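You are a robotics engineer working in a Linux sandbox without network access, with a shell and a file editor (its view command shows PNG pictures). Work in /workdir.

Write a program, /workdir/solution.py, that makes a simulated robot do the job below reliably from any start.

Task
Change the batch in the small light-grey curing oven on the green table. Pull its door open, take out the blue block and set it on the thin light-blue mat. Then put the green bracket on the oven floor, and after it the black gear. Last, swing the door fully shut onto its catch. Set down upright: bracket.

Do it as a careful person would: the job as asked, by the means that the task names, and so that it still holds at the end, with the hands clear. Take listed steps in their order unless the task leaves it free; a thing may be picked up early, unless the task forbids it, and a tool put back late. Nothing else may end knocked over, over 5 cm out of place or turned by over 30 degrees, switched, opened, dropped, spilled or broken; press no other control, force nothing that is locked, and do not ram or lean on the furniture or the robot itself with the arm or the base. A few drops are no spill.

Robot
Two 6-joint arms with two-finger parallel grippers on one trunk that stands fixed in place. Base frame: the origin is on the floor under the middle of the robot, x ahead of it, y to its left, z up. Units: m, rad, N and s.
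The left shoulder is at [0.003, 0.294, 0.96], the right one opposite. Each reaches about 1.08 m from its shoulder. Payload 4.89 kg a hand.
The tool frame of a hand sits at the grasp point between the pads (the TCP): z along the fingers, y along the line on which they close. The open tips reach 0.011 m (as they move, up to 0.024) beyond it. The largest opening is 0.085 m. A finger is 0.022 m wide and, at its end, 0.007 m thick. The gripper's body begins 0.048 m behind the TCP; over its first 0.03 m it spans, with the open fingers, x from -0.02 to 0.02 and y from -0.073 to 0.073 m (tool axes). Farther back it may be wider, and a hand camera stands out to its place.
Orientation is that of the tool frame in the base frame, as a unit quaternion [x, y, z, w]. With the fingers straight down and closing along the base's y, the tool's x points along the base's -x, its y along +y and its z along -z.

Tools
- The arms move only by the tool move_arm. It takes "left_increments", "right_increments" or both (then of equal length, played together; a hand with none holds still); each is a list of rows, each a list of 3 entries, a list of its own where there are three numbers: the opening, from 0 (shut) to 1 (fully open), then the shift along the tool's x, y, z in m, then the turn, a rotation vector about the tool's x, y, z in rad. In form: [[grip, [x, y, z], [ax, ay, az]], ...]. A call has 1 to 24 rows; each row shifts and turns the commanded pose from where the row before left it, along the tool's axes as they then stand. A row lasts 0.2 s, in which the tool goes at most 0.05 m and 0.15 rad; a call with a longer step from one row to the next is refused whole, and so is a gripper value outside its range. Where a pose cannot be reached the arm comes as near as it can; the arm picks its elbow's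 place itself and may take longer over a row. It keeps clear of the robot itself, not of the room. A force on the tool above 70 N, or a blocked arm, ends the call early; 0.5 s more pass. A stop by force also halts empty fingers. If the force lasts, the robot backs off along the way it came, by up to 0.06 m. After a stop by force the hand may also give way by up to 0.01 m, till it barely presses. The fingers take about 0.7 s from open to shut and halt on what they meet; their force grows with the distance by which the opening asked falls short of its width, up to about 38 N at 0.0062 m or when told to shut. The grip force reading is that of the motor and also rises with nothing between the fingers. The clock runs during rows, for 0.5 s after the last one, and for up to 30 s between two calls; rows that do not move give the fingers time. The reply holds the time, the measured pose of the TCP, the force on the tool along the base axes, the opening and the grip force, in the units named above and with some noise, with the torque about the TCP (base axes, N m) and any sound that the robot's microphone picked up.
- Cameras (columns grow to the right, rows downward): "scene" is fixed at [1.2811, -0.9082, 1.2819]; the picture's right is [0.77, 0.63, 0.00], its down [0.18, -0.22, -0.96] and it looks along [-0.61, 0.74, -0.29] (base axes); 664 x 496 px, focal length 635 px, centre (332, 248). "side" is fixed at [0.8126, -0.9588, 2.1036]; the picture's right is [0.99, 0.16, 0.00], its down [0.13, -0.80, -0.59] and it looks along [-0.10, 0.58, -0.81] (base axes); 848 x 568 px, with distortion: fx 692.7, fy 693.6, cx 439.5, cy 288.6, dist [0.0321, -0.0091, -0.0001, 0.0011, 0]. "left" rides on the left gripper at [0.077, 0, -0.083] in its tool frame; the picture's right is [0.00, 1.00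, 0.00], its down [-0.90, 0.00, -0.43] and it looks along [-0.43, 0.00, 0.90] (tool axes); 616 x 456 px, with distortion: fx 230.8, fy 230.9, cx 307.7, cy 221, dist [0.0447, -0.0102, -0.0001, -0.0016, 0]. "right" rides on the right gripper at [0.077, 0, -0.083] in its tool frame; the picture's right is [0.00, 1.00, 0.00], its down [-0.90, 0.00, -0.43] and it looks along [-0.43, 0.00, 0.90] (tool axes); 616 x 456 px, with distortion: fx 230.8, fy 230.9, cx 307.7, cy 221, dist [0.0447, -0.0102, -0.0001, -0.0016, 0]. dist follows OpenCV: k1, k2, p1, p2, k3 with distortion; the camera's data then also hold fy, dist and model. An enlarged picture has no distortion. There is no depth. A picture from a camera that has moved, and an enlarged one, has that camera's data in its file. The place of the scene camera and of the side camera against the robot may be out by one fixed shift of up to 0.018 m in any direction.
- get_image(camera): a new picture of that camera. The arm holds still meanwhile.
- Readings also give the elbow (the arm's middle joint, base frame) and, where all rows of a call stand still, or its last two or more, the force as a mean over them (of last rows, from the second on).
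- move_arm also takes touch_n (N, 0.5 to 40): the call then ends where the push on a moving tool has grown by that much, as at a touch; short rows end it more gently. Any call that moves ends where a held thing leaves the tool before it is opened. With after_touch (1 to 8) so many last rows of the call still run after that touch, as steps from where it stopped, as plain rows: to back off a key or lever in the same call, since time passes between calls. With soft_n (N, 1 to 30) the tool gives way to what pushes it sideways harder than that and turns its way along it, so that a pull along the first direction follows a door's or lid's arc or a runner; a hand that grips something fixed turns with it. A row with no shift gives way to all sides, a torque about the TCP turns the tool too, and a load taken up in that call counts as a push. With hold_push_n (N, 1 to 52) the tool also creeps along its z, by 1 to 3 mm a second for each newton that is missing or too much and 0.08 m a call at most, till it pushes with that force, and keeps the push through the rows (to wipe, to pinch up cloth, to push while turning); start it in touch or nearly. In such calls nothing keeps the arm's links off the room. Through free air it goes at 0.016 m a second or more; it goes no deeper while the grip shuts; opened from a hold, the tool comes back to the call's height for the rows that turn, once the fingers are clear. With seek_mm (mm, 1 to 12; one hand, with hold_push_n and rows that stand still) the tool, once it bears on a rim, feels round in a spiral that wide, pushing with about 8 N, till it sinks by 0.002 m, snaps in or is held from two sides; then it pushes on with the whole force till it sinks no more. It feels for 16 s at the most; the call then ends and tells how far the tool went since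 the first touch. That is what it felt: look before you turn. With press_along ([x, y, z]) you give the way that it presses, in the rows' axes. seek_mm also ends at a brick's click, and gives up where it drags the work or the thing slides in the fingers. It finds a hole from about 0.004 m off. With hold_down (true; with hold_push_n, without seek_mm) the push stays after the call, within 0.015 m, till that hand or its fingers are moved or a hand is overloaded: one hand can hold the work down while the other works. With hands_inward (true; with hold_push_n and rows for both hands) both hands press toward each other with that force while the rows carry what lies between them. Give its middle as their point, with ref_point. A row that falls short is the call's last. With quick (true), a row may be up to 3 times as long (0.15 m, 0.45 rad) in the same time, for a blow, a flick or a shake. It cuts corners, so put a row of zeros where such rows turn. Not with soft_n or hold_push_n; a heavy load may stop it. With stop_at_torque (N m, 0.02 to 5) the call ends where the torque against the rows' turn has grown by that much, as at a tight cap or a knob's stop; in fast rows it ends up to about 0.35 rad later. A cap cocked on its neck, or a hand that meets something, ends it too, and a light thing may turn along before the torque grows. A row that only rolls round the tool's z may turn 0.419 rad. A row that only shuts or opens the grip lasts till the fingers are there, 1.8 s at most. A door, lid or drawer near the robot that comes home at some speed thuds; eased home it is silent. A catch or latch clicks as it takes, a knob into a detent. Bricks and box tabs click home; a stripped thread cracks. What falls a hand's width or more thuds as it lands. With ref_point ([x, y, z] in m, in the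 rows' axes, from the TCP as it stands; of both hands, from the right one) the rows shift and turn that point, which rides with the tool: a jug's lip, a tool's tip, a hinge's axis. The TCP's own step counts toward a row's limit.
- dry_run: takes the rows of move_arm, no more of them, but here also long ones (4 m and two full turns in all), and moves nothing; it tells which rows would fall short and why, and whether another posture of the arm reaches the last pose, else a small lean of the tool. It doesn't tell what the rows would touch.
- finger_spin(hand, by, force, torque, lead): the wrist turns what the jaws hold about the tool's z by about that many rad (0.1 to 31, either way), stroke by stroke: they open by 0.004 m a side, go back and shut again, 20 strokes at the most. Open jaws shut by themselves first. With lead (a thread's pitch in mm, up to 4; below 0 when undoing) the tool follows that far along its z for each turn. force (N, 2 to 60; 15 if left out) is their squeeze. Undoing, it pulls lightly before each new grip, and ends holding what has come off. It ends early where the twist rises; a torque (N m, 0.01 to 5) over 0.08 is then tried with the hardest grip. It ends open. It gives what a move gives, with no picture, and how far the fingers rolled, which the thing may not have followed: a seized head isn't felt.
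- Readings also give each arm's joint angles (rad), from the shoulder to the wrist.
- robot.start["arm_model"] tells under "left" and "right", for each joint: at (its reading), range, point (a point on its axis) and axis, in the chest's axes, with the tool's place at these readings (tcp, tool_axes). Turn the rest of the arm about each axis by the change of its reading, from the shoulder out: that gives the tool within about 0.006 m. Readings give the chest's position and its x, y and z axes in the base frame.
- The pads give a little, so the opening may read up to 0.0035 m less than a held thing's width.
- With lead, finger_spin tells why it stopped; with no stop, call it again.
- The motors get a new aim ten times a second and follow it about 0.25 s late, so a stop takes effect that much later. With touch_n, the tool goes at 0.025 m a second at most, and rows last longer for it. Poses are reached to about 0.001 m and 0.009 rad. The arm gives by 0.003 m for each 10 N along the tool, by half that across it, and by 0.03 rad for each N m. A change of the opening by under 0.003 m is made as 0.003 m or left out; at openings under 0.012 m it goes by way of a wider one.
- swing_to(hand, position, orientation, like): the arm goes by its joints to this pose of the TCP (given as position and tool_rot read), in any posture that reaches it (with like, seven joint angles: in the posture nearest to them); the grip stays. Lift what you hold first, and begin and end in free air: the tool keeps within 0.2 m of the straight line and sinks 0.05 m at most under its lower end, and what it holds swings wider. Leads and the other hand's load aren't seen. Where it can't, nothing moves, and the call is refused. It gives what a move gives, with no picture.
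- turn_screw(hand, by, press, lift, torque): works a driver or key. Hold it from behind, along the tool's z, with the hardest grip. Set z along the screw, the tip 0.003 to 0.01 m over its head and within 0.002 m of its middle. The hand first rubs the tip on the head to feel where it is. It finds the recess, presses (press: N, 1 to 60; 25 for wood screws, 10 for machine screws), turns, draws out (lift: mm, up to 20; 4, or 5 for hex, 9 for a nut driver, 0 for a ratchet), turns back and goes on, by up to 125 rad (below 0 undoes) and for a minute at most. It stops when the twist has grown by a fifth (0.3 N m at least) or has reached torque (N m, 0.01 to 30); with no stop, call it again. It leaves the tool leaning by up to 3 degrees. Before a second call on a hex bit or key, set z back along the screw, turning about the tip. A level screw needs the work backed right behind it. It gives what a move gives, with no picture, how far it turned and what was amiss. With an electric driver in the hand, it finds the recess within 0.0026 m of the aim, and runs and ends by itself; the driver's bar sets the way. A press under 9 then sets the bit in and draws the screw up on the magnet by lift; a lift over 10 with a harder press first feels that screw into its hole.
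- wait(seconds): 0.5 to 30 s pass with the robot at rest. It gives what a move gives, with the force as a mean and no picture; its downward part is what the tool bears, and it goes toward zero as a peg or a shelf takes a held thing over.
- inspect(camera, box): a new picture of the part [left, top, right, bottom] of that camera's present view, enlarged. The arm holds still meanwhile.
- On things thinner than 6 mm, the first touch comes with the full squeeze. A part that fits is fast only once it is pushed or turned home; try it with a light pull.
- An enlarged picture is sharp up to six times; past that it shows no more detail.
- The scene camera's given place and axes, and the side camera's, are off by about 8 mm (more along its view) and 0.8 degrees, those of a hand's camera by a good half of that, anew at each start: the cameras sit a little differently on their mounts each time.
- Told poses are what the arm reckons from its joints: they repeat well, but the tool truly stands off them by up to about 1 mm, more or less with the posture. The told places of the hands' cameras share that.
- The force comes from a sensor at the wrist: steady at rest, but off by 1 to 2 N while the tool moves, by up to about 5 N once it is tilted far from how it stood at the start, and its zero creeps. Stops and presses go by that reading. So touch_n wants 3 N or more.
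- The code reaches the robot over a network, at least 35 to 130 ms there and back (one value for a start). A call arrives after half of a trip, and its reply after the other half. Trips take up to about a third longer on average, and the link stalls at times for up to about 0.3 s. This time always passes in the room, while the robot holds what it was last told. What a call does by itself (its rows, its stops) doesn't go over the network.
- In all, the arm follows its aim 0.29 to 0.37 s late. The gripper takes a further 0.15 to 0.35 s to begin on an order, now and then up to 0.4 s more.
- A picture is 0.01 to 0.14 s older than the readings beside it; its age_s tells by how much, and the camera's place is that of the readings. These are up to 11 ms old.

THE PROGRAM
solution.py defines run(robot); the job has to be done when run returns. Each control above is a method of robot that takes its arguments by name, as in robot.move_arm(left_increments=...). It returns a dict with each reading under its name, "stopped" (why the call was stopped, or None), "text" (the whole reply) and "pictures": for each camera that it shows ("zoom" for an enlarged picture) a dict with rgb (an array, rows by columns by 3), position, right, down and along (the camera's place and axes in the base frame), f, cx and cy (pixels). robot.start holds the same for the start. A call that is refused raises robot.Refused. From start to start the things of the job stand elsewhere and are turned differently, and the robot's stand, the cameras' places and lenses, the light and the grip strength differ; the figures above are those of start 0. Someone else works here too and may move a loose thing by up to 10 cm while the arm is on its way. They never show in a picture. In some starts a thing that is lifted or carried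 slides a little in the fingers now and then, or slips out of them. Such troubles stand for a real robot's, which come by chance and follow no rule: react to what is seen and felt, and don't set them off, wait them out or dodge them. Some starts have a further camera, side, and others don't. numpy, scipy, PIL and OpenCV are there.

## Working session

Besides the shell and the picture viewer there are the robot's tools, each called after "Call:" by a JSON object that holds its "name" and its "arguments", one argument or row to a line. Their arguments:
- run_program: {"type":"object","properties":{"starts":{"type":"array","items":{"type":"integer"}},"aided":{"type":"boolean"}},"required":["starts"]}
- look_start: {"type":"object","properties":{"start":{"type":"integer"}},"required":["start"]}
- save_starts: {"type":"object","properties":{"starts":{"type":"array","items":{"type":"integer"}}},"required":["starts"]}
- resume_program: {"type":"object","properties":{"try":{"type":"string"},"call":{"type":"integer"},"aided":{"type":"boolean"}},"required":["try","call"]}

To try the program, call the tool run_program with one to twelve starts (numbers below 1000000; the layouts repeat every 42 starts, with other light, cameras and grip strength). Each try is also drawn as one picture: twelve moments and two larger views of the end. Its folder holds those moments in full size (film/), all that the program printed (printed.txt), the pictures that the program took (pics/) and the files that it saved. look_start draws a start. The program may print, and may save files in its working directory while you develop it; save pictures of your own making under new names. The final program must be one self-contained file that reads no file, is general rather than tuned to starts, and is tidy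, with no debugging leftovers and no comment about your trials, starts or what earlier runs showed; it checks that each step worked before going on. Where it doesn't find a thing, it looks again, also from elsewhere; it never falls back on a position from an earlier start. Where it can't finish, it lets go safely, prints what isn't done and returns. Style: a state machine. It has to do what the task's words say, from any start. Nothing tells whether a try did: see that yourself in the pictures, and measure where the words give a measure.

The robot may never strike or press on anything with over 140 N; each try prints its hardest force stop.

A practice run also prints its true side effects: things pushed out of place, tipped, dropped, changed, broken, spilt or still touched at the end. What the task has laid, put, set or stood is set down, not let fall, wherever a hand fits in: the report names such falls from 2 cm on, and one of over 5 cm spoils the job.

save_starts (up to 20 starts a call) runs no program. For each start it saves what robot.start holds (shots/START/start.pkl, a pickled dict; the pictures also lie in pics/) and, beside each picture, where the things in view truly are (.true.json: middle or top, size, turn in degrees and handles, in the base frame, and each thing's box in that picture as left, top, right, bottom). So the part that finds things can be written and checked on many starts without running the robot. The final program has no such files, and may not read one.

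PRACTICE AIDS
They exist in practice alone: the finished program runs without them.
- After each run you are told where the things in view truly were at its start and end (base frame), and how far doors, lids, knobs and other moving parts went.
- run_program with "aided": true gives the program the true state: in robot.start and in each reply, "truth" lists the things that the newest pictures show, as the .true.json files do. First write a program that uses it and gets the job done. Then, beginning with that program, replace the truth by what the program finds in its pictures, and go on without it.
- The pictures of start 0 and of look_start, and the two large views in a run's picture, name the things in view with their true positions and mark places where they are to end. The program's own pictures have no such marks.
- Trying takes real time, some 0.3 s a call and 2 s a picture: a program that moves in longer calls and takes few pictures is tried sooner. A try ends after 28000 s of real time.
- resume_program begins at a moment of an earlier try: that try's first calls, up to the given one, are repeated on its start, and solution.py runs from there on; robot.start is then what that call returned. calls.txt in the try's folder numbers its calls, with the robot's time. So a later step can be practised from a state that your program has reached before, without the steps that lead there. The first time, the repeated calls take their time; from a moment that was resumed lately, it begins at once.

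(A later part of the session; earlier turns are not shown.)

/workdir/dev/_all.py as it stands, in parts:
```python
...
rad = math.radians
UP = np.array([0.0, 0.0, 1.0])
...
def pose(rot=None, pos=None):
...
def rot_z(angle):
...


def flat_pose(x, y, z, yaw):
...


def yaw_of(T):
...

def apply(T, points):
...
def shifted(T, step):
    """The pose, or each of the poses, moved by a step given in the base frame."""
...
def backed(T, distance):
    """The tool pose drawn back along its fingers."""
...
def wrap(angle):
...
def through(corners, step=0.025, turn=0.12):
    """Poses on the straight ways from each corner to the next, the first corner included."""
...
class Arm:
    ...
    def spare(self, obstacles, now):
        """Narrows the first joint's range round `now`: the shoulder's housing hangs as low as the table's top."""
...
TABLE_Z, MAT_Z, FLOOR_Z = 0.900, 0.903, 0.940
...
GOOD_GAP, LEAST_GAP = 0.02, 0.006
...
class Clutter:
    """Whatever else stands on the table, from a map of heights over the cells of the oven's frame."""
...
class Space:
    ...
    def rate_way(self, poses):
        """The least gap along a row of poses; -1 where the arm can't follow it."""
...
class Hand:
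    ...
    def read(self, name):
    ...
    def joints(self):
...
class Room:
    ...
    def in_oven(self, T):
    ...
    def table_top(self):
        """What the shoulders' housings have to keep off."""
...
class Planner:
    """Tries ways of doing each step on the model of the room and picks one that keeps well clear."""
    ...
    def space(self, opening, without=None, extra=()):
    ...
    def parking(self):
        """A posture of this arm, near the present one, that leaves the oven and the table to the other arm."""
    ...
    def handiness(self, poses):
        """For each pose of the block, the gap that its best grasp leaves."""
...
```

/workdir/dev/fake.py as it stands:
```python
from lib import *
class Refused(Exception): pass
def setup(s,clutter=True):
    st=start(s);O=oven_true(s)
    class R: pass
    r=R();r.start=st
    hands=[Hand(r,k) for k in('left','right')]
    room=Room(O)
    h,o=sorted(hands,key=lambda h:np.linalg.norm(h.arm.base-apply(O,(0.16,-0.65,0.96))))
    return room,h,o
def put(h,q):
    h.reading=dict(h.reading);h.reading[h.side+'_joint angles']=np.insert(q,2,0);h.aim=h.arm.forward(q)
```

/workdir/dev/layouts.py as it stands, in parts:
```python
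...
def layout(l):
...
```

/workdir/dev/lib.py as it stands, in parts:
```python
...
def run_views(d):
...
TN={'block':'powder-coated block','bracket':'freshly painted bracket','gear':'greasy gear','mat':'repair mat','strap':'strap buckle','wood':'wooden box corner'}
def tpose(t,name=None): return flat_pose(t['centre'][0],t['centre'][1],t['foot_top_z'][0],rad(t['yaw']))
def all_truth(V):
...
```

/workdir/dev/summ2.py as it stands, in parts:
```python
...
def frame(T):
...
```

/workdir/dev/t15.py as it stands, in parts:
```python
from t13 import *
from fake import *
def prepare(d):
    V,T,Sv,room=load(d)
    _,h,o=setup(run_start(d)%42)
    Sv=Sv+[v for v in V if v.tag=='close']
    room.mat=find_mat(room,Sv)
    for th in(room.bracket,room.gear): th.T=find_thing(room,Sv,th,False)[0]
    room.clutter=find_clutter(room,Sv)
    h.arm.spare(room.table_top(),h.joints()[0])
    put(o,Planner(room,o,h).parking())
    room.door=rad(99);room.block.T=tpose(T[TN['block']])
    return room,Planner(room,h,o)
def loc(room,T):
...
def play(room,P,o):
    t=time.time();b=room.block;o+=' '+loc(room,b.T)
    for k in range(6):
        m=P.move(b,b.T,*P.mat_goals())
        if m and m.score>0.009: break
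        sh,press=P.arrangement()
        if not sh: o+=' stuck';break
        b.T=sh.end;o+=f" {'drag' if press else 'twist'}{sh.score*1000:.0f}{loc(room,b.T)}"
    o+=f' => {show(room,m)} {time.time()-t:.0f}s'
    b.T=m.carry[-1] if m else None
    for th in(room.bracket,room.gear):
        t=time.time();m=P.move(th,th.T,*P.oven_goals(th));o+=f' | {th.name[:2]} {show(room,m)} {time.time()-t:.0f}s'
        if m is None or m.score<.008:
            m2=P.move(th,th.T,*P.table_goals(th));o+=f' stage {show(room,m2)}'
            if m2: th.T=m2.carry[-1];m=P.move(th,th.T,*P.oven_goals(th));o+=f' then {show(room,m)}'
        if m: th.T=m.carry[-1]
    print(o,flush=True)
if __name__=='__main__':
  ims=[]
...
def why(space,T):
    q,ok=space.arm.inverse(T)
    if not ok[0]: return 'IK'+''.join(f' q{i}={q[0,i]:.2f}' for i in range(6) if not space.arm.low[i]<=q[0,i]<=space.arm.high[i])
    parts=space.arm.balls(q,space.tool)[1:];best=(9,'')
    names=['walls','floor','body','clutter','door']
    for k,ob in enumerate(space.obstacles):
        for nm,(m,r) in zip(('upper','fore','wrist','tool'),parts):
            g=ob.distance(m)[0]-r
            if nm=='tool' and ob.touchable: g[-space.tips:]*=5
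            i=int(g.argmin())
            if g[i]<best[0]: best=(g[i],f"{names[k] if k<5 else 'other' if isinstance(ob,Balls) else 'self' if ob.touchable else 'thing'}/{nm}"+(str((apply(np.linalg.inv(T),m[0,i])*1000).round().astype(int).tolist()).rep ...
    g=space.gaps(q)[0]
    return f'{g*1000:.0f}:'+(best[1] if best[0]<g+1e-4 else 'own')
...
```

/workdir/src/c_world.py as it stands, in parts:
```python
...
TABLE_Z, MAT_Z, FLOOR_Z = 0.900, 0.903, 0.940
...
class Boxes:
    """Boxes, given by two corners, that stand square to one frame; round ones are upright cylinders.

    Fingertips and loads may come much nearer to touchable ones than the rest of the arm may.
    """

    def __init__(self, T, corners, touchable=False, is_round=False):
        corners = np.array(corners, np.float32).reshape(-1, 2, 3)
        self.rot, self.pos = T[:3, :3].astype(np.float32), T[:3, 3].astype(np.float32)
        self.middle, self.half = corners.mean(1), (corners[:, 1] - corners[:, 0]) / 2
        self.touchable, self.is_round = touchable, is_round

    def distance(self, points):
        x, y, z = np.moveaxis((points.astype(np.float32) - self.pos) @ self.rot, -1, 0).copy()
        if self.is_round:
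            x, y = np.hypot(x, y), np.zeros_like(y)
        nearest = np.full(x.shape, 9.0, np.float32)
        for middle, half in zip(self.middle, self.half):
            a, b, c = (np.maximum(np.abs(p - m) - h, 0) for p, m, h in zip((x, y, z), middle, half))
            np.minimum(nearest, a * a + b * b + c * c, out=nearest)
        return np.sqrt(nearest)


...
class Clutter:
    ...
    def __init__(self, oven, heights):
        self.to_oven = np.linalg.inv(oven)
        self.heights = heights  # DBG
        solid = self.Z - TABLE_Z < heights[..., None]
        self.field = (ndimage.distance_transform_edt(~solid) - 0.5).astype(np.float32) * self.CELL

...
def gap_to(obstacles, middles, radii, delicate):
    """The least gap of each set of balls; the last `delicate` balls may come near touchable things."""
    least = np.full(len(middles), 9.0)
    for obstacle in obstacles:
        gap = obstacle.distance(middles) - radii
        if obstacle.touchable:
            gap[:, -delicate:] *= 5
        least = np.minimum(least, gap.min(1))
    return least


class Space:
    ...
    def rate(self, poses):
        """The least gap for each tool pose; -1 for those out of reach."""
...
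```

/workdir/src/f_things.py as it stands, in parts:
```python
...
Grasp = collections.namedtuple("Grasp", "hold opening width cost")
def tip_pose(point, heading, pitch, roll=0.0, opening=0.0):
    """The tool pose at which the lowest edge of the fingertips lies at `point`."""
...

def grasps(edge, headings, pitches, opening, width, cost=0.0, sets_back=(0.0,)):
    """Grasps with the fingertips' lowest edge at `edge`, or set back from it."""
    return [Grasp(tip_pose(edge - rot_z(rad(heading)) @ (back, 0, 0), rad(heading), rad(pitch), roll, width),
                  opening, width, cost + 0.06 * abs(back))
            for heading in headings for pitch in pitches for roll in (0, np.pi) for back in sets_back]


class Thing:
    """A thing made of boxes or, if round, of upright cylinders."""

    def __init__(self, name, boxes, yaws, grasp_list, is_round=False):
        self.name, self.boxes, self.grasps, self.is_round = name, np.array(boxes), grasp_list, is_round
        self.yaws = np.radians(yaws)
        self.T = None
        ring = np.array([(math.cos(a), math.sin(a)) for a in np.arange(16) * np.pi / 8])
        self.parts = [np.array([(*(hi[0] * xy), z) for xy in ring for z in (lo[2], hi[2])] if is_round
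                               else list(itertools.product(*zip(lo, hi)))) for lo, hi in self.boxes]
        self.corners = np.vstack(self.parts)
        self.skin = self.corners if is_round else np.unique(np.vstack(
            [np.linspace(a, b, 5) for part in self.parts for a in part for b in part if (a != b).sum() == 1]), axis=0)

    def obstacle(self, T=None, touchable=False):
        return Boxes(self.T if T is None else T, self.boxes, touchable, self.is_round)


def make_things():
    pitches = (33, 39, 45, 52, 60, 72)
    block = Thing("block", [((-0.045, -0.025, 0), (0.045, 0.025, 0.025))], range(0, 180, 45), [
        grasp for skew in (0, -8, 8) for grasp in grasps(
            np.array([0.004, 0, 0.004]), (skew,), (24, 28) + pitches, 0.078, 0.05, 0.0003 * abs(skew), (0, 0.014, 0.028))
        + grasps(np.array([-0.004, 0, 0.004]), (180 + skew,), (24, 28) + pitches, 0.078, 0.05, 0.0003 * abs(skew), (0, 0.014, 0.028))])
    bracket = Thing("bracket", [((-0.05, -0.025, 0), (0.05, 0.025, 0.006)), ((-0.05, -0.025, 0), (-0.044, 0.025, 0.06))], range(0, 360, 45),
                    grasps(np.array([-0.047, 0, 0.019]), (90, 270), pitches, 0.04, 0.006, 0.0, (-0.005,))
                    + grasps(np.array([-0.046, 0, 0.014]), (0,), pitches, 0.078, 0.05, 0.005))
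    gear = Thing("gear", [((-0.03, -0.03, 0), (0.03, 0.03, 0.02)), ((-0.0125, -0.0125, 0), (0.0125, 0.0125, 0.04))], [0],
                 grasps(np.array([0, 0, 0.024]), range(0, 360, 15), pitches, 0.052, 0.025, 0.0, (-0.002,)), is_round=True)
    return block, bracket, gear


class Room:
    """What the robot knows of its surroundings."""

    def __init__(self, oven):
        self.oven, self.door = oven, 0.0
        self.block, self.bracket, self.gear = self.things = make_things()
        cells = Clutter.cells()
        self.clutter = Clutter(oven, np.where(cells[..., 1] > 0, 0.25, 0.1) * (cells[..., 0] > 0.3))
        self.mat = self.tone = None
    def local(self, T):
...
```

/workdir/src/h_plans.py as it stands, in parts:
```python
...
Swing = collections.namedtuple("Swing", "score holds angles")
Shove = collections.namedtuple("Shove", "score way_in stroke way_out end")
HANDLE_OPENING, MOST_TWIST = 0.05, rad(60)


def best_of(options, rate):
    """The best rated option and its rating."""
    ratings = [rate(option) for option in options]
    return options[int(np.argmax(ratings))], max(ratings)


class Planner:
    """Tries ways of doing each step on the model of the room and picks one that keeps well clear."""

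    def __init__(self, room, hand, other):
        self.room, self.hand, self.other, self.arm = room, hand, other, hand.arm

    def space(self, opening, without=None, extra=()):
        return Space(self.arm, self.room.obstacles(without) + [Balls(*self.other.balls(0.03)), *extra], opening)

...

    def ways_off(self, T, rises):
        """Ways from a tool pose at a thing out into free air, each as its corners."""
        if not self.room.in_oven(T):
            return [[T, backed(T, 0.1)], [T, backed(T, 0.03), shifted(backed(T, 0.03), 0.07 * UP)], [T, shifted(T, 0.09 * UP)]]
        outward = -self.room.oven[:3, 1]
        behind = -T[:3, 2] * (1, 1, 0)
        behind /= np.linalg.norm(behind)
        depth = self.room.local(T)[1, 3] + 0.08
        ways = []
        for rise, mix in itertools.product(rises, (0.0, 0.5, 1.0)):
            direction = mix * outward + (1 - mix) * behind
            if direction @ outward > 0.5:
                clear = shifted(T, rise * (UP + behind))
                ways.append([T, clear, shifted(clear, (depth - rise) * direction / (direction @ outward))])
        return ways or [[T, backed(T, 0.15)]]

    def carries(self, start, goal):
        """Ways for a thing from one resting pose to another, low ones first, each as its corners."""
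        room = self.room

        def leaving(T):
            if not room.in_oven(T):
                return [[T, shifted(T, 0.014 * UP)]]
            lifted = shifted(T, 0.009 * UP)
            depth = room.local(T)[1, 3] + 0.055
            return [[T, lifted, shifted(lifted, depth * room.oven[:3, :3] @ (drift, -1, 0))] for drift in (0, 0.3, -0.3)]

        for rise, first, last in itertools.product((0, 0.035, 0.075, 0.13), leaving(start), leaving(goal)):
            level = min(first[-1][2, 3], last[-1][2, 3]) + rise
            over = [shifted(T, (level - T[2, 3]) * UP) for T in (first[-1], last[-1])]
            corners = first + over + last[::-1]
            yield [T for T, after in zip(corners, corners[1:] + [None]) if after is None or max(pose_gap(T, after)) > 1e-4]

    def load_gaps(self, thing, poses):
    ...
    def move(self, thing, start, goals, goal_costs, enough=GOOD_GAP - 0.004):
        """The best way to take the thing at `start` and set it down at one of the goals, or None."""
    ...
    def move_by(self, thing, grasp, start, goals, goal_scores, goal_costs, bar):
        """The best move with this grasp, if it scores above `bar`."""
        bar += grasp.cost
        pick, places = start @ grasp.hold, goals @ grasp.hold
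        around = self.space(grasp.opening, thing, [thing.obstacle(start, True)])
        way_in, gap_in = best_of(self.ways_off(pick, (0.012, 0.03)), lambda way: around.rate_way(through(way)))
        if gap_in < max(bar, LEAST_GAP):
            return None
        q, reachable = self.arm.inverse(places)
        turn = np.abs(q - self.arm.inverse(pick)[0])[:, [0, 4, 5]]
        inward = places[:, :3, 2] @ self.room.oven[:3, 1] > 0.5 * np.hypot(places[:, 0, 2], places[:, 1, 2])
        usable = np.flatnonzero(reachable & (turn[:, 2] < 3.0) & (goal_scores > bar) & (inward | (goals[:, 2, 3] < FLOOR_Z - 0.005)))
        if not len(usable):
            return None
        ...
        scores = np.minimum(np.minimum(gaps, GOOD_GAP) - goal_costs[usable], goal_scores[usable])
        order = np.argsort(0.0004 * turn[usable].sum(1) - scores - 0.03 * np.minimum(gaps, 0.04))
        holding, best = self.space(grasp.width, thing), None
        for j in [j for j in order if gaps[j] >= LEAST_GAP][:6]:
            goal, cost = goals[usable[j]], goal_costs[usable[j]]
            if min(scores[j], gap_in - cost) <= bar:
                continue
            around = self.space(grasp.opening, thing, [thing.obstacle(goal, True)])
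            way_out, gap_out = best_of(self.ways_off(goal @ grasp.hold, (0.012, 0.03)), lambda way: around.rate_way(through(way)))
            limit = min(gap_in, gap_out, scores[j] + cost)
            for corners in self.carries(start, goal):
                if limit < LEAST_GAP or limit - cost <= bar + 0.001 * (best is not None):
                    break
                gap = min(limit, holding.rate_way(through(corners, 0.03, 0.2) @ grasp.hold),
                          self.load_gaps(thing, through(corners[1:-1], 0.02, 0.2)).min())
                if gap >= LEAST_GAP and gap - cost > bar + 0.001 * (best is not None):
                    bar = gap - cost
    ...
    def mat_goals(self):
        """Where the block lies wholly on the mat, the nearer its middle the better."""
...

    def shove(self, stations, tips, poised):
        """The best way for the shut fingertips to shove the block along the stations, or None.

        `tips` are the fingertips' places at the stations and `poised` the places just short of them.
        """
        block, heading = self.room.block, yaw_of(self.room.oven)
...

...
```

View /workdir/dev/m1.png

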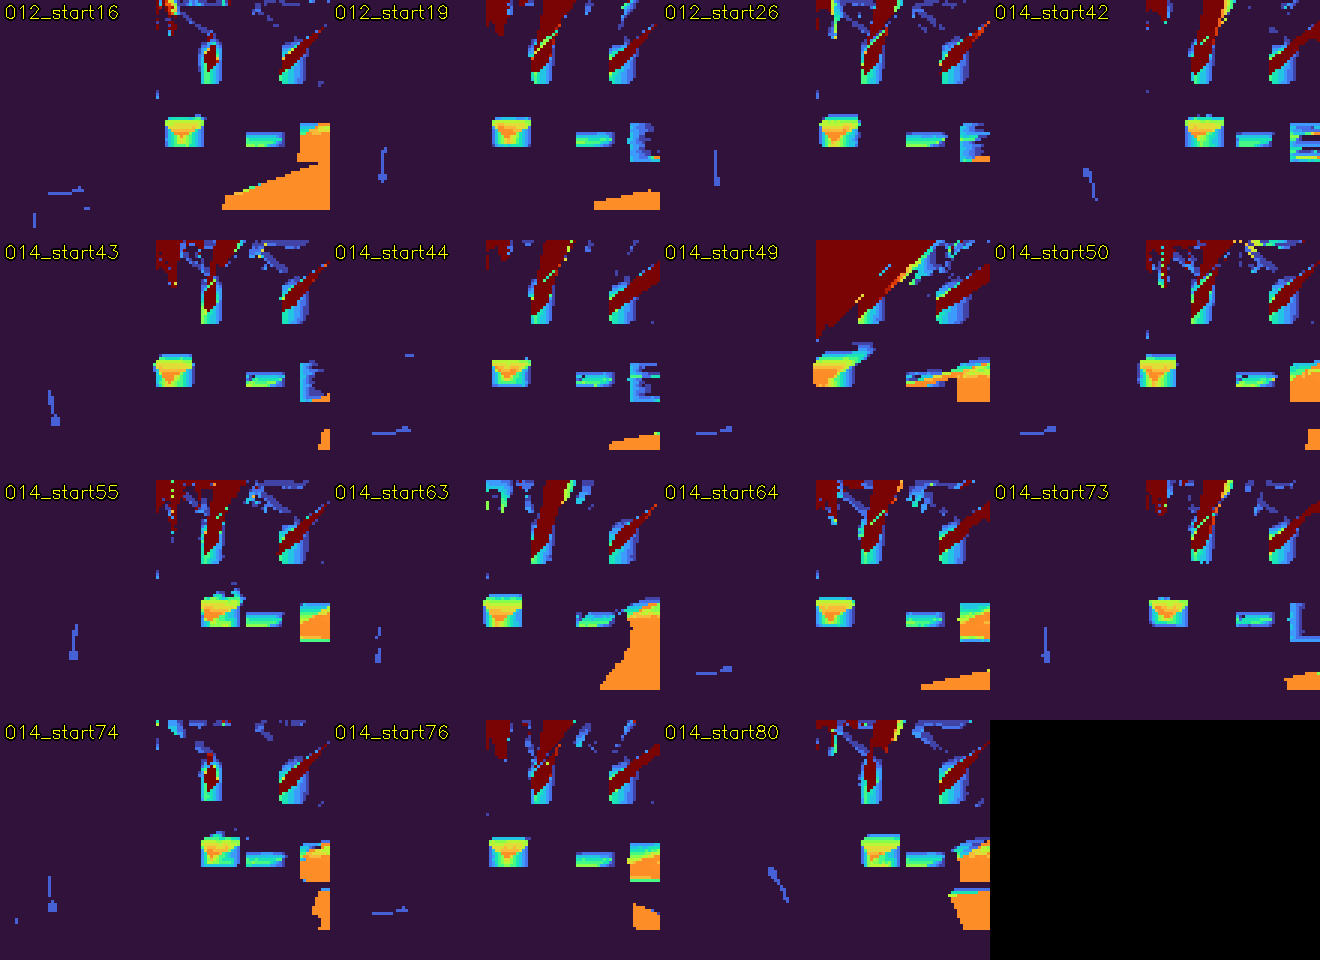

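```bash
cd /workdir; cat > dev/ed.py <<'E'
def sub(p,a,b,n=1):
    p='/workdir/src/'+p if '/' not in p else p
    s=open(p).read()
    assert a in s,(p,a)
    open(p,'w').write(s.replace(a,b) if n==0 else s.replace(a,b,n))
def cut(p,a,b,new):
    p='/workdir/src/'+p if '/' not in p else p
    s=open(p).read();i=s.index(a);j=s.index(b,i) if b else len(s)
    open(p,'w').write(s[:i]+new+s[j:])
E
cd dev; python3 - <<'E'
from ed import *
sub('c_world.py','''    Fingertips and loads may come much nearer to touchable ones than the rest of the arm may.
''','''    Fingertips and loads may come much nearer to touchable ones than the rest of the arm may;
    the rest may come nearer by `leeway`.
''')
sub('c_world.py',"touchable=False, is_round=False):","touchable=False, is_round=False, leeway=0.0):")
sub('c_world.py',"self.touchable, self.is_round = touchable, is_round","self.touchable, self.is_round, self.leeway = touchable, is_round, leeway")
sub('c_world.py',"            gap[:, -delicate:] *= 5\n","            gap[:, -delicate:] *= 5\n            gap[:, :-delicate] += obstacle.leeway\n")
sub('c_world.py',"(ndimage.distance_transform_edt(~solid) - 0.5).astype(np.float32) * self.CELL","np.where(solid, -0.5, ndimage.distance_transform_edt(~solid)).astype(np.float32) * self.CELL")
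sub('f_things.py',"self.boxes, touchable, self.is_round)","self.boxes, touchable, self.is_round, 0.016)")
cut('f_things.py','def grasps(','class Thing','''def grasps(edges, headings, openings, width, cost=0.0):
    """Grasps from each heading, with the fingertips' lowest edge at each place (point, set-back, cost)."""
    return [Grasp(tip_pose(point - rot_z(rad(heading)) @ (back, 0, 0), rad(heading), rad(pitch), roll, width),
                  opening, width, cost + extra + 0.3 * (max(openings) - opening))
            for point, back, extra in edges for heading in headings for opening in openings
            for pitch in (24, 28, 33, 39, 45, 52, 60, 70, 80) for roll in (0, np.pi)]


''')
cut('f_things.py','def make_things','class Room','''def make_things():
    along = [((0, 0, 0.004), back, 0.06 * back) for back in (-0.004, 0.01, 0.024)]
    block = Thing("block", [((-0.045, -0.025, 0), (0.045, 0.025, 0.025))], range(0, 180, 45),
                  grasps(along, (0, 180), (0.078,), 0.05) + grasps(along, (-8, 8, 172, 188), (0.078,), 0.05, 0.0025))
    faces = [((-0.047, 0, 0.019), -0.005, 0.0), ((-0.047, 0, 0.034), 0.002, 0.002)]
    bracket = Thing("bracket", [((-0.05, -0.025, 0), (0.05, 0.025, 0.006)), ((-0.05, -0.025, 0), (-0.044, 0.025, 0.06))],
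                    range(0, 360, 45), grasps(faces, (90, 270), (0.036, 0.026), 0.006)
                    + grasps([((-0.047, 0, 0.016), -0.002, 0.0)], (0, 180), (0.078,), 0.05, 0.005))
    gear = Thing("gear", [((-0.03, -0.03, 0), (0.03, 0.03, 0.02)), ((-0.0125, -0.0125, 0), (0.0125, 0.0125, 0.04))], [0],
                 grasps([((0, 0, 0.024), -0.001, 0.0)], range(0, 360, 15), (0.052, 0.042), 0.025), is_round=True)
    return block, bracket, gear


''')
E
sed -i "s/if nm=='tool' and ob.touchable: g\[-space.tips:\]\*=5/if ob.touchable: g=np.r_[g[:-space.tips]+ob.leeway,g[-space.tips:]*5] if nm=='tool' else g+ob.leeway/" t15.py
cat > t17.py <<'E'
from t15 import *
for d in sys.argv[1:]:
    room,P=prepare(d);b=room.block;print(d,loc(room,b.T),room.local(pose(None,P.arm.base))[:2,3].round(2))
    R=[];sp=P.space(0.0,b,[b.obstacle(None,True)]);hd=yaw_of(room.oven)
    for t in range(50,131,10):
      for p in(15,20,24,31,38,46):
        for r in(0,180):
          T=tip_pose(b.T[:3,3]+(0,0,.033),hd+rad(t),rad(p),rad(r));R.append((sp.rate(T[None])[0],f'h{t}p{p}r{r}',why(sp,T)))
    print('  ',' '.join(f'{b}={c}' for a,b,c in sorted(R,reverse=True)[:10]))
    for pl in((.1,.07),(.16,.07),(.22,.07),(.1,.14),(.16,.14)):
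        print('   ',pl,(1000*P.handiness(room.oven@np.array([flat_pose(*pl,FLOOR_Z,rad(y)) for y in range(50,141,10)]))).clip(-99).round().astype(int))
E
python3 t17.py 012_start16 012_start26 014_start49 014_start63 014_start80
```

```text
012_start16 (0.08,0.18,67) [ 0.21 -0.58]
   h130p24r0=17:walls/tool[0,0,-274] h130p20r0=10:floor/wrist h120p31r180=1:door/fore h120p31r0=1:door/fore h130p31r180=1:walls/tool[0,0,-274] h130p31r0=1:walls/tool[0,0,-274] h130p24r180=-10:floor/tool[80,0,-90] h120p24r180=-10:floor/tool[80,0,-90] h130p15r0=-16:floor/wrist h120p38r180=-16:walls/tool[0,0,-251]
    (0.1, 0.07) [-44 -43 -31 -18 -10   7  24  33  36  33]
    (0.16, 0.07) [-42 -32 -16  -3  21  34  37  37  29   9]
    (0.22, 0.07) [-21   0  15  26  13  -1  -7  -8 -15 -25]
    (0.1, 0.14) [-44 -45 -43 -42 -42 -15   6  29  28  -8]
    (0.16, 0.14) [-42 -40 -42 -26   0  19  15  15 -15 -41]
012_start26 (0.20,0.21,48) [-0.06 -0.86]
   h90p15r180=-27:door/fore h90p20r180=-28:door/fore h90p24r180=-29:door/fore h80p20r180=-37:door/fore h80p15r180=-37:door/fore h80p24r180=-38:door/fore h80p31r180=-38:door/fore h70p31r180=-43:door/fore h70p31r0=-43:door/fore h70p24r180=-43:door/fore
    (0.1, 0.07) [-42 -38 -38 -38 -43 -38 -14  15  25  30]
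    (0.16, 0.07) [-37 -40 -43 -43 -39   0  25  32  29   9]
    (0.22, 0.07) [-39 -37 -38 -23  13   0  -7  -8 -15 -25]
    (0.1, 0.14) [-42 -45 -38 -42 -43 -37 -25   5  25 -99]
    (0.16, 0.14) [-38 -39 -41 -45 -40  -8  22  15 -15 -99]
014_start49 (0.19,0.19,-25) [ 0.08 -0.53]
   h90p31r0=25:door/upper h80p31r0=24:door/upper h100p31r0=23:walls/tool[0,52,-77] h100p24r0=18:thing/fore h90p24r0=17:thing/fore h60p31r0=8:door/tool[0,0,-274] h90p31r180=7:floor/tool[80,0,-90] h80p31r180=7:floor/tool[80,0,-90] h70p31r180=7:floor/tool[80,0,-90] h60p31r180=7:floor/tool[80,0,-90]
    (0.1, 0.07) [-42 -23  -8   2   9  22  32  37  36  33]
    (0.16, 0.07) [ -3  15  34  37  37  37  37  37  27 -99]
    (0.22, 0.07) [ 33  37  33  26   5  -4  -7  -8 -99 -99]
    (0.1, 0.14) [-42 -40 -20  -2   7  24  30  30  28  -8]
    (0.16, 0.14) [-23   0  15  33  33  33  30  15 -16 -43]
014_start63 (0.15,0.21,121) [-0.06 -0.86]
   h90p24r180=-37:door/fore h90p20r180=-37:door/fore h90p15r180=-38:door/fore h90p31r180=-39:door/fore h80p31r180=-43:door/fore h80p24r180=-44:door/fore h80p20r180=-44:door/fore h80p15r180=-45:door/fore h70p31r180=-45:door/fore h70p31r0=-45:door/fore
    (0.1, 0.07) [-42 -38 -38 -38 -43 -38 -14  15  25  30]
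    (0.16, 0.07) [-37 -40 -43 -43 -39   0  25  32  29   9]
    (0.22, 0.07) [-39 -37 -38 -23  13   0  -7  -8 -15 -25]
    (0.1, 0.14) [-42 -45 -38 -42 -43 -37 -25   5  25 -99]
    (0.16, 0.14) [-38 -39 -41 -45 -40  -8  22  15 -15 -99]
014_start80 (0.07,0.17,46) [ 0.05 -0.86]
   h130p20r0=8:door/fore h130p24r0=3:door/fore h130p31r180=-7:door/fore h130p31r0=-7:door/fore h130p24r180=-10:floor/tool[80,0,-90] h130p15r0=-13:floor/wrist h120p15r0=-18:door/fore h130p20r180=-19:floor/tool[80,0,-90] h120p20r180=-21:door/fore h120p20r0=-21:door/fore
    (0.1, 0.07) [-42 -40 -38 -45 -43 -37  -6  22  30  33]
    (0.16, 0.07) [-42 -39 -43 -37 -30   7  30  33  29   9]
    (0.22, 0.07) [-41 -39 -28 -11  13  -1  -7  -8 -15 -25]
    (0.1, 0.14) [-42 -42 -40 -41 -43 -39 -17  13  25  -8]
    (0.16, 0.14) [-42 -43 -43 -41 -41  -2  25  15 -15 -42]
```

```bash
cd /workdir/dev; cat >> layouts.py <<'E'
from fake import *
EXTRA={1:'014_start43',21:'014_start63',38:'014_start80'}
def room_of(l,door=99):
    room,h,o=setup(l);L=layout(l)
    def P_(n,z): x,y,a=L[n][:3];return room.oven@flat_pose(x,y,z,rad(a))
    room.block.T=tpose(all_truth(run_views(EXTRA[l]))[TN['block']]) if l in EXTRA else P_(TN['block'],FLOOR_Z)
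    room.bracket.T=P_(TN['bracket'],TABLE_Z);room.gear.T=P_(TN['gear'],TABLE_Z);room.mat=P_(TN['mat'],MAT_Z)
    cells=np.insert(Clutter.cells(),2,.9,-1);H=np.zeros(cells.shape[:2])
    def box(T,a,b,z):
        p=apply(np.linalg.inv(T),cells);H[(abs(p[...,0])<a)&(abs(p[...,1])<b)]=z
    I=lambda x,y:flat_pose(x,y,0,0)
    box(I(.78,-.065),.07,.026,.06);box(I(.61,.2),.035,.075,.06);box(I(.61,.22),.025,.05,.2);box(I(.87,.2),.04,.075,.2);box(I(.96,-.07),.06,.07,.11)
    if TN['wood'] in L: box(I(*L[TN['wood']][:2]),.062,.046,.09)
    if TN['strap'] in L: x,y,a=L[TN['strap']][:3];box(flat_pose(x,y,0,rad(a)),.063,.011,.017)
    room.clutter=Clutter(room.oven,H);room.door=rad(door)
    h.arm.spare(room.table_top(),h.joints()[0]);put(o,Planner(room,o,h).parking())
    return room,Planner(room,h,o)
E
python3 - <<'E'
s=open('layouts.py').read()
a=s.index("if __name__");b=s.index("from fake import")
open('layouts.py','w').write(s[:a]+s[b:])
E
cat > t18.py <<'E'
from t15 import *
from layouts import room_of
for l in range(42):
    o=''
    for door in(99,104):
        room,P=room_of(l,door);b=room.block;sp=P.space(0.0,b,[b.obstacle(None,True)]);hd=yaw_of(room.oven)
        S_=list(itertools.product(range(50,146,5),(18,21,24,28,33,38,46),(0,180),(-.03,0,.03),(-.01,.01)))
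        T=np.array([tip_pose(apply(b.T,(u,v,.033)),hd+rad(t),rad(p),rad(r)) for t,p,r,u,v in S_]);g=sp.rate(T);k=g.argmax()
        o+=f' | {S_[k]} {why(sp,T[k])} n={(g>.008).sum()}'
    if g.max()<.025: print(l,P.hand.side,loc(room,b.T),o)
E
python3 t18.py
```

```text
20 right (0.25,0.23,-65)  | (55, 28, 0, 0.03, -0.01) 11:walls/tool[0,0,-274] n=1 | (55, 24, 0, 0.03, -0.01) 22:door/upper n=7
21 left (0.15,0.21,121)  | (110, 21, 0, -0.03, 0.01) 16:floor/wrist n=5 | (110, 24, 0, -0.03, 0.01) 20:door/fore n=5
26 left (0.19,0.20,48)  | (105, 24, 0, -0.03, -0.01) 18:door/fore n=5 | (105, 24, 0, -0.03, -0.01) 23:door/fore n=6
36 left (0.12,0.20,14)  | (120, 24, 0, 0, -0.01) 23:walls/tool[0,0,-228] n=25 | (120, 24, 0, 0, -0.01) 23:walls/tool[0,0,-228] n=28
37 right (0.11,0.24,38)  | (100, 28, 0, -0.03, -0.01) 21:walls/tool[0,-52,-77] n=26 | (100, 28, 0, -0.03, -0.01) 21:walls/tool[0,-52,-77] n=23
38 left (0.07,0.17,46)  | (130, 21, 0, 0, -0.01) 16:door/fore n=8 | (130, 21, 0, 0, -0.01) 19:clutter/wrist n=10
```

```bash
cd /workdir/dev; python3 - <<'E'
from ed import *
cut('h_plans.py','    def shove(',None,'''    def shove(self, stations, touch, poise):
        """The best way for the shut fingertips to take the block along the stations, or None.

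        The fingertips act at `touch` and come and go by `poise`, both in the block's frame.
        """
        block, heading = self.room.block, yaw_of(self.room.oven)
        styles = np.radians(list(itertools.product(range(50, 141, 5), (21, 24, 28, 33, 39, 46), (0, 180))))
        holds = np.array([tip_pose(rot_z(heading + turn) @ (-0.008 * math.sin(pitch), 0, 0), heading + turn, pitch, roll)
                          for turn, pitch, roll in styles])
        gaps = np.full(len(styles), GOOD_GAP + 0.01)
        checked = stations[np.linspace(0, len(stations) - 1, 4).round().astype(int)]
        spaces = [self.space(0.0, block, [block.obstacle(T, True)]) for T in checked]
        for T, space in zip(checked, spaces):
            alive = gaps >= LEAST_GAP
            gaps[alive] = np.minimum(gaps[alive], space.rate(shifted(holds[alive], apply(T, poise))))
        best = None
        for j in np.argsort(0.002 * np.abs(styles[:, 1] - rad(33)) - gaps)[:5]:
            if gaps[j] < LEAST_GAP or best and best.score >= min(gaps[j], GOOD_GAP):
                continue
            (way_in, gap_in), (way_out, gap_out) = (
                self.way_off(shifted(holds[j], apply(checked[k], poise)), spaces[k]) for k in (0, -1))
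            score = min(gaps[j], gap_in, gap_out, GOOD_GAP)
            if score >= LEAST_GAP and (best is None or score > best.score):
                stroke = [shifted(holds[j], apply(T, touch)) for T in stations]
                best = Shove(score, way_in[::-1], stroke, way_out, stations[-1], touch[2] > 0.02)
        return best

    def drag(self, start, goal):
        """Draws the block along the oven's floor with the fingertips pressed on its top."""
        stations = through([start, goal], 0.008)
        if len(stations) < 4 or self.load_gaps(self.room.block, shifted(stations[-1:], 0.01 * UP))[0] < 0.012:
            return None
        near = np.sign((self.arm.base - start[:3, 3]) @ start[:3, :3])
        return first_good(self.shove(stations, (x * near[0], y * near[1], 0.025), (x * near[0], y * near[1], 0.033))
                          for x, y in ((0.012, 0), (0.028, 0.008), (0.028, -0.008), (0, 0.01), (-0.02, 0.006)))

    def twist(self, start, turn):
        """Turns the block by pushing a long side near one end; it pivots about a point beyond the other end."""

        def by(end):
            pivot, side = pose(None, (-0.08 * end, 0, 0)), -end * np.sign(turn)
            stations = np.array([start @ pivot @ pose(rot_z(angle)) @ np.linalg.inv(pivot)
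                                 for angle in np.linspace(0, turn, 2 + int(abs(turn) / 0.05))])
            walls = self.load_gaps(self.room.block, shifted(stations, 0.01 * UP))
            if walls.min() < min(0.012, walls[0]) or self.room.local(stations)[:, 1, 3].min() < 0.055:
                return None
            return self.shove(stations, (0.033 * end, 0.034 * side, 0.005), (0.033 * end, 0.048 * side, 0.005))

        return first_good(by(end) for end in (1, -1))

    def handiness(self, poses):
        """For each pose of the block in the oven, the gap that its best grasp leaves."""
        block = self.room.block
        picks = poses[:, None] @ np.array([grasp.hold for grasp in block.grasps if grasp.cost < 0.002])
        inward = picks[..., :3, 2] @ self.room.oven[:3, 1] > 0.4
        gaps = np.full(inward.shape, -1.0)
        gaps[inward] = self.space(block.grasps[0].opening, block).rate(picks[inward])
        return np.minimum(gaps.max(1), GOOD_GAP + 0.01)

    def arrangement(self):
        """The next shove toward a pose from which the block can be taken out, or None."""
        room, start = self.room, self.room.block.T
        yaw = yaw_of(room.local(start))

        def places(yaw):
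            return room.oven @ np.array([flat_pose(x, y, FLOOR_Z, yaw) for x in np.arange(0.1, 0.23, 0.03) for y in (0.07, 0.1, 0.135)])

        there = places(yaw)
        far = np.linalg.norm(there[:, :3, 3] - start[:3, 3], axis=1)
        handy = self.handiness(there)
        drag = first_good(self.drag(start, there[k]) for k in np.argsort(0.01 * far - handy)[:4]
                          if handy[k] > 0.016 and score_of(self.move(room.block, there[k], *self.mat_goals())) > FAIR_SCORE + 0.002)
        if drag:
            return drag
        yaws = np.radians(np.arange(45, 146, 10))
        turns = wrap(2 * (yaws - yaw)) / 2
        choice = ndimage.uniform_filter1d([np.sort(self.handiness(places(aim)))[-3:].mean() for aim in yaws], 3)
        turn = np.clip(turns[np.argmax(choice - 0.004 * np.abs(turns) - (np.abs(turns) < rad(8)))], -MOST_TWIST, MOST_TWIST)
        for part in (1.0, 0.6, 0.35):
            twist = self.twist(start, part * turn)
            if score_of(twist) > 0.012:
                return twist
            scores = np.array([score_of(self.twist(T, part * turn)) for T in there])
            drag = first_good(self.drag(start, there[k]) for k in np.argsort(0.01 * far - scores)[:6]
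                              if scores[k] > max(score_of(twist) + 0.003, 0))
            if drag or twist:
                return drag or twist
        return None


''')
sub('h_plans.py','"score way_in stroke way_out end")','"score way_in stroke way_out end presses")')
sub('h_plans.py','HANDLE_OPENING, MOST_TWIST = 0.05, rad(60)','HANDLE_OPENING, MOST_TWIST, FAIR_SCORE = 0.05, rad(60), 0.009')
cut('h_plans.py','def best_of(','class Planner','''def score_of(plan):
    return plan.score if plan else -1.0


def first_good(plans):
    """The first plan that keeps well clear, else the best of them, else None."""
    best = None
    for plan in plans:
        best = max(best, plan, key=score_of)
        if score_of(best) > GOOD_GAP - 0.004:
            break
    return best


''')
cut('h_plans.py','    def ways_off(','    def carries(','''    def way_off(self, T, space):
        """The corners of the clearest way from a tool pose at a thing out into free air, and its gap."""
        ways = [[T, backed(T, 0.1)], [T, backed(T, 0.03), shifted(backed(T, 0.03), 0.07 * UP)], [T, shifted(T, 0.09 * UP)]]
        outward, behind = -self.room.oven[:3, 1], -T[:3, 2] * (1, 1, 0)
        behind /= np.linalg.norm(behind)
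        if self.room.in_oven(T):
            ways, depth = [[T, backed(T, 0.2)]], self.room.local(T)[1, 3] + 0.07
            for rise, mix in itertools.product((0.012, 0.03), (0.0, 0.5, 1.0)):
                direction, clear = mix * outward + (1 - mix) * behind, shifted(T, rise * (UP + behind))
                if direction @ outward > 0.5:
                    ways.append([T, clear, shifted(clear, (depth - rise) * direction / (direction @ outward))])
        gaps = [min(space.rate_way(through(way)), GOOD_GAP + 0.005) for way in ways]
        return ways[int(np.argmax(gaps))], max(gaps)

''')
sub('h_plans.py',"best_of(self.ways_off(pick, (0.012, 0.03)), lambda way: around.rate_way(through(way)))","self.way_off(pick, around)")
sub('h_plans.py',"best_of(self.ways_off(goal @ grasp.hold, (0.012, 0.03)), lambda way: around.rate_way(through(way)))","self.way_off(goal @ grasp.hold, around)")
sub('/workdir/dev/t15.py',"sh,press=P.arrangement()","sh=P.arrangement()")
sub('/workdir/dev/t15.py',"'drag' if press","'D' if sh.presses")
sub('/workdir/dev/t15.py',"'twist'","'T'")
sub('/workdir/dev/t15.py',"room.door=rad(99)","room.door=rad(103)")
E
cat > t19.py <<'E'
from t15 import *
from layouts import room_of
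for l in (map(int,sys.argv[1:]) if sys.argv[1:] else range(42)):
    room,P=room_of(l,103);play(room,P,f'{l}{P.hand.side[0]}')
E
export OMP_NUM_THREADS=1; (timeout 560 python3 t19.py $(seq 0 20) > o1.txt &  timeout 560 python3 t19.py $(seq 21 41) > o2.txt; wait); cat o1.txt o2.txt | sed 's/0\.\([0-9]\)/.\1/g; s/z.949 //g'
```

```text
0r (.08,.12,162) D20(.10,.14,162) T20(.13,.18,125) => 17mm p33 h97 (.14,-.22,105) 2s | br 15mm p24 h120 z.989 (.11,.16,-60) 1s | ge 18mm p52 h105 (.18,.08,-15) 1s
1r (.07,.13,134) D20(.10,.07,134) => 19mm p45 h120 (.16,-.18,120) 12s | br 17mm p33 h60 (.18,.16,150) 1s | ge 18mm p52u h75 (.13,.07,-60) 1s
2r (.16,.27,-49) D20(.10,.10,-49) => 19mm p39 h120 (.11,-.15,-60) 0s | br 20mm p24 h135 (.11,.12,45) 0s | ge NONE 0s stage NONE
3l (.17,.11,-104) D20(.13,.07,-104) T12(.09,.07,-75) D20(.16,.07,-75) => 20mm p33 h105 (.20,-.18,-75) 3s | br 12mm p39u h135 (.11,.12,45) 0s | ge 18mm p52 h105 (.18,.08,120) 1s
4r (.08,.24,-42) D20(.10,.07,-42) => 19mm p45 h120 (.22,-.16,-60) 0s | br 19mm p28 h105 (.11,.20,-165) 1s | ge 18mm p52u h75 (.13,.08,75) 1s
5r (.24,.08,-133) D20(.22,.07,-133) => 19mm p45 h45 (.25,-.15,-135) 10s | br 18mm p39u h60 (.21,.14,150) 0s | ge 18mm p52 h105 (.16,.08,15) 0s
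6r (.24,.13,-124) D20(.22,.10,-124) => 19mm p39 h60 (.15,-.19,-120) 5s | br 19mm p28 h105 (.11,.18,-165) 1s | ge 18mm p52u h105 (.18,.07,105) 1s
7r (.19,.18,-25) D11(.19,.07,-25) T20(.22,.10,-55) T20(.23,.11,-65) D20(.13,.07,-65) => 15mm p60 h82 (.09,-.16,-90) 5s | br NONE 0s stage 18mm p33 h-15 z.914 (.34,-.25,-105) then 2mm p45u h105 (.13,.14,15) | ge 18mm p52u h75 (.21,.07,-75) 0s
8r (.06,.08,-110) D20(.16,.07,-110) => 19mm p52u h135 (.07,-.15,-45) 0s | br 20mm p24 h135 (.11,.12,45) 0s | ge 18mm p52 h105 (.18,.08,-165) 1s
9r (.19,.25,-69) D17(.16,.14,-69) => 19mm p39 h105 (.06,-.15,-75) 0s | br 17mm p33 h60 z1.044 (.18,.16,150) 1s | ge 18mm p52 h105 (.16,.08,15) 1s
10r (.22,.07,136) D20(.13,.07,136) => 19mm p45 h135 (.17,-.18,135) 0s | br 17mm p33 h60 z.989 (.18,.16,150) 0s | ge 18mm p52u h75 (.13,.07,90) 1s
11r (.17,.09,33) T20(.14,.12,65) => 14mm p45u h83 (.20,-.24,75) 1s | br 20mm p24 h135 z.989 (.11,.12,45) 0s | ge 18mm p52u h105 (.18,.08,-75) 0s
12r (.25,.17,73) D17(.19,.10,73) => 18mm p52u h75 (.09,-.16,75) 1s | br 18mm p28 h90 (.13,.19,180) 0s | ge 18mm p52u h105 (.18,.07,15) 2s
13r (.23,.22,-19) D20(.19,.14,-19) T20(.22,.17,-55) D18(.13,.10,-55) => 19mm p39 h105 z.952 (.23,-.18,-75) 2s | br 20mm p24 h135 (.11,.11,45) 0s | ge 18mm p52u h105 (.18,.08,-135) 0s
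14l (.19,.18,41) D18(.13,.07,41) T19(.09,.10,77) D20(.13,.07,77) T13(.09,.07,106) D20(.16,.07,106) => 19mm p33 h105 (.24,-.15,105) 5s | br 13mm p39u h135 (.11,.11,45) 1s | ge 18mm p52u h105 (.18,.08,-150) 1s
15r (.16,.24,-156) D20(.16,.14,-156) T20(.12,.17,-115) D20(.19,.10,-115) => 18mm p52u h60 (.19,-.18,-120) 2s | br 14mm p39 h90 (.11,.16,180) 0s | ge 18mm p52 h105 (.18,.08,-165) 1s
16l (.08,.18,67) D7(.22,.07,67) => 19mm p45 h90 (.12,-.15,90) 0s | br 19mm p28 h90 (.16,.18,180) 0s | ge 18mm p52u h105 (.18,.08,150) 0s
17r (.25,.20,61) D16(.22,.10,61) => 18mm p52u h45 (.16,-.15,45) 2s | br 18mm p39u h45 (.21,.11,135) 1s | ge 18mm p52u h105 (.13,.07,-60) 1s
18r (.21,.23,127) D19(.13,.10,127) => 19mm p39 h120 (.09,-.15,120) 0s | br 18mm p28 h90 z1.044 (.11,.20,180) 0s | ge 18mm p52 h105 (.18,.08,-90) 1s
19r (.11,.28,114) => 12mm p28 h105 (.14,-.18,105) 0s | br 20mm p24 h105 (.11,.20,-165) 0s | ge NONE 26s stage 20mm p60u h120 z.914 (.38,-.21,-15) then 18mm p52u h75 (.13,.08,90)
20r (.25,.23,-65) D17(.22,.14,-65) D20(.16,.10,-65) => 19mm p45 h90 (.23,-.15,-90) 2s | br 20mm p24 h135 (.11,.12,45) 0s | ge 18mm p52 h90 (.18,.08,30) 0s
21l (.15,.21,121) D20(.16,.10,121) => 20mm p45 h120 (.12,-.18,120) 0s | br 15mm p33 h120 (.13,.17,120) 1s | ge 18mm p45 h120 (.16,.08,-15) 3s
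22r (.23,.15,96) D20(.16,.14,96) => 19mm p39 h90 (.09,-.15,90) 0s | br 20mm p24 h135 z.989 (.11,.11,45) 0s | ge 18mm p52u h105 (.18,.08,60) 1s
23r (.20,.09,-56) D20(.16,.07,-56) => 19mm p45 h120 (.11,-.16,-60) 0s | br 20mm p24 h120 (.16,.16,30) 0s | ge 18mm p52u h105 (.18,.07,105) 1s
24r (.12,.21,-68) => 18mm p28 h180 (.15,-.16,0) 0s | br 19mm p28 h105 z.989 (.11,.20,-165) 1s | ge 18mm p52 h105 (.18,.08,-105) 1s
25r (.20,.21,-1) D20(.19,.14,-1) T20(.22,.20,-55) D20(.13,.10,-55) => 19mm p39 h105 (.15,-.16,-75) 2s | br 19mm p28 h120 (.16,.19,30) 0s | ge 19mm p52 h90 (.18,.08,105) 1s
26l (.19,.20,48) D20(.16,.07,48) D20(.13,.07,48) T15(.08,.09,84) D20(.13,.07,84) T13(.10,.07,109) => 10mm p28 h113 z.952 (.15,-.18,105) 6s | br 20mm p24 h135 (.11,.12,45) 0s | ge 18mm p45 h105 (.18,.08,105) 2s
27r (.10,.23,4) D20(.13,.13,4) T20(.16,.21,-55) D20(.13,.10,-55) => 19mm p39 h105 (.19,-.19,-75) 2s | br 20mm p24 h135 z.989 (.11,.12,45) 0s | ge 18mm p52u h75 (.18,.08,30) 1s
28l (.10,.10,-18) D20(.13,.10,-18) T20(.16,.14,-55) => 17mm p39 h127 (.08,-.16,-45) 2s | br 8mm p33u h105 (.13,.16,-165) 1s | ge 18mm p52 h105 (.18,.08,15) 1s
29r (.08,.22,-24) D20(.10,.14,-24) T20(.13,.17,-55) => 18mm p33 h67 (.20,-.21,-105) 2s | br 19mm p28 h105 z.989 (.11,.19,-165) 1s | ge 18mm p52u h75 (.13,.07,-45) 1s
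30r (.14,.26,160) D20(.13,.13,160) T20(.16,.17,125) D20(.13,.10,125) => 19mm p39 h120 (.07,-.16,120) 2s | br 18mm p39u h135 z.989 (.11,.11,45) 0s | ge 18mm p52 h105 (.18,.08,-135) 1s
31r (.21,.19,90) => 16mm p33 h82 (.17,-.17,90) 0s | br 20mm p24 h135 (.11,.12,45) 0s | ge NONE 20s stage 19mm p33 h120 z.914 (.42,-.21,-45) then 18mm p52u h105 (.18,.08,-105)
32l (.19,.11,-153) D20(.13,.07,-153) T20(.06,.11,-93) D20(.19,.07,-93) => 19mm p52u h105 (.16,-.20,-75) 2s | br 16mm p33 h120 (.11,.13,-150) 0s | ge 18mm p52u h105 z1.044 (.18,.08,-75) 0s
33r (.18,.26,174) D20(.19,.14,174) T20(.22,.19,125) D20(.13,.10,125) => 19mm p39 h105 (.15,-.22,105) 2s | br 17mm p33 h60 (.18,.16,150) 1s | ge 18mm p52u h75 (.13,.08,60) 1s
34r (.19,.17,-154) D20(.16,.10,-154) T20(.12,.14,-115) D20(.16,.07,-115) => 19mm p52u h135 (.11,-.16,-45) 2s | br 20mm p24 h105 (.13,.16,-165) 0s | ge 19mm p52u h90 (.13,.08,-90) 1s
35l (.21,.09,36) D20(.16,.07,36) T16(.12,.10,72) T13(.08,.10,104) D18(.16,.07,104) => 19mm p33 h105 (.15,-.17,105) 4s | br 15mm p33 h120 (.11,.16,120) 1s | ge 18mm p52u h105 (.18,.08,90) 1s
36l (.12,.20,14) D19(.16,.10,14) T20(.18,.18,-46) D19(.13,.07,-46) => 19mm p45 h135 (.16,-.17,-45) 2s | br 17mm p33 h105 (.13,.16,-165) 1s | ge 18mm p52u h105 (.18,.07,75) 0s
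37r (.11,.24,38) D20(.13,.14,38) T20(.09,.16,75) D20(.16,.14,75) => 19mm p45 h60 (.22,-.19,60) 2s | br 20mm p24 h120 (.13,.18,30) 0s | ge 18mm p52u h105 (.18,.08,-90) 1s
38l (.07,.17,46) D18(.13,.07,46) T19(.09,.09,82) D20(.13,.07,82) T14(.09,.07,108) => 13mm p28 h98 z.952 (.22,-.19,90) 4s | br 19mm p28 h105 (.13,.16,-165) 0s | ge 18mm p52u h105 (.18,.08,30) 0s
39l (.14,.20,24) D20(.13,.10,24) T20(.14,.18,-36) D20(.10,.07,-36) => 19mm p39 h135 (.14,-.18,-45) 2s | br 18mm p39u h135 z.989 (.11,.11,45) 1s | ge 18mm p52u h105 (.18,.07,0) 1s
40r (.23,.10,-91) D20(.19,.10,-91) => 19mm p45 h90 (.13,-.16,-90) 0s | br 20mm p24 h135 (.11,.12,45) 0s | ge 18mm p52u h75 (.18,.08,75) 1s
41r (.16,.10,137) => 15mm p39 h112 (.16,-.15,120) 0s | br 18mm p39u h135 z.989 (.11,.11,45) 0s | ge 18mm p52 h105 (.18,.07,15) 1s
```

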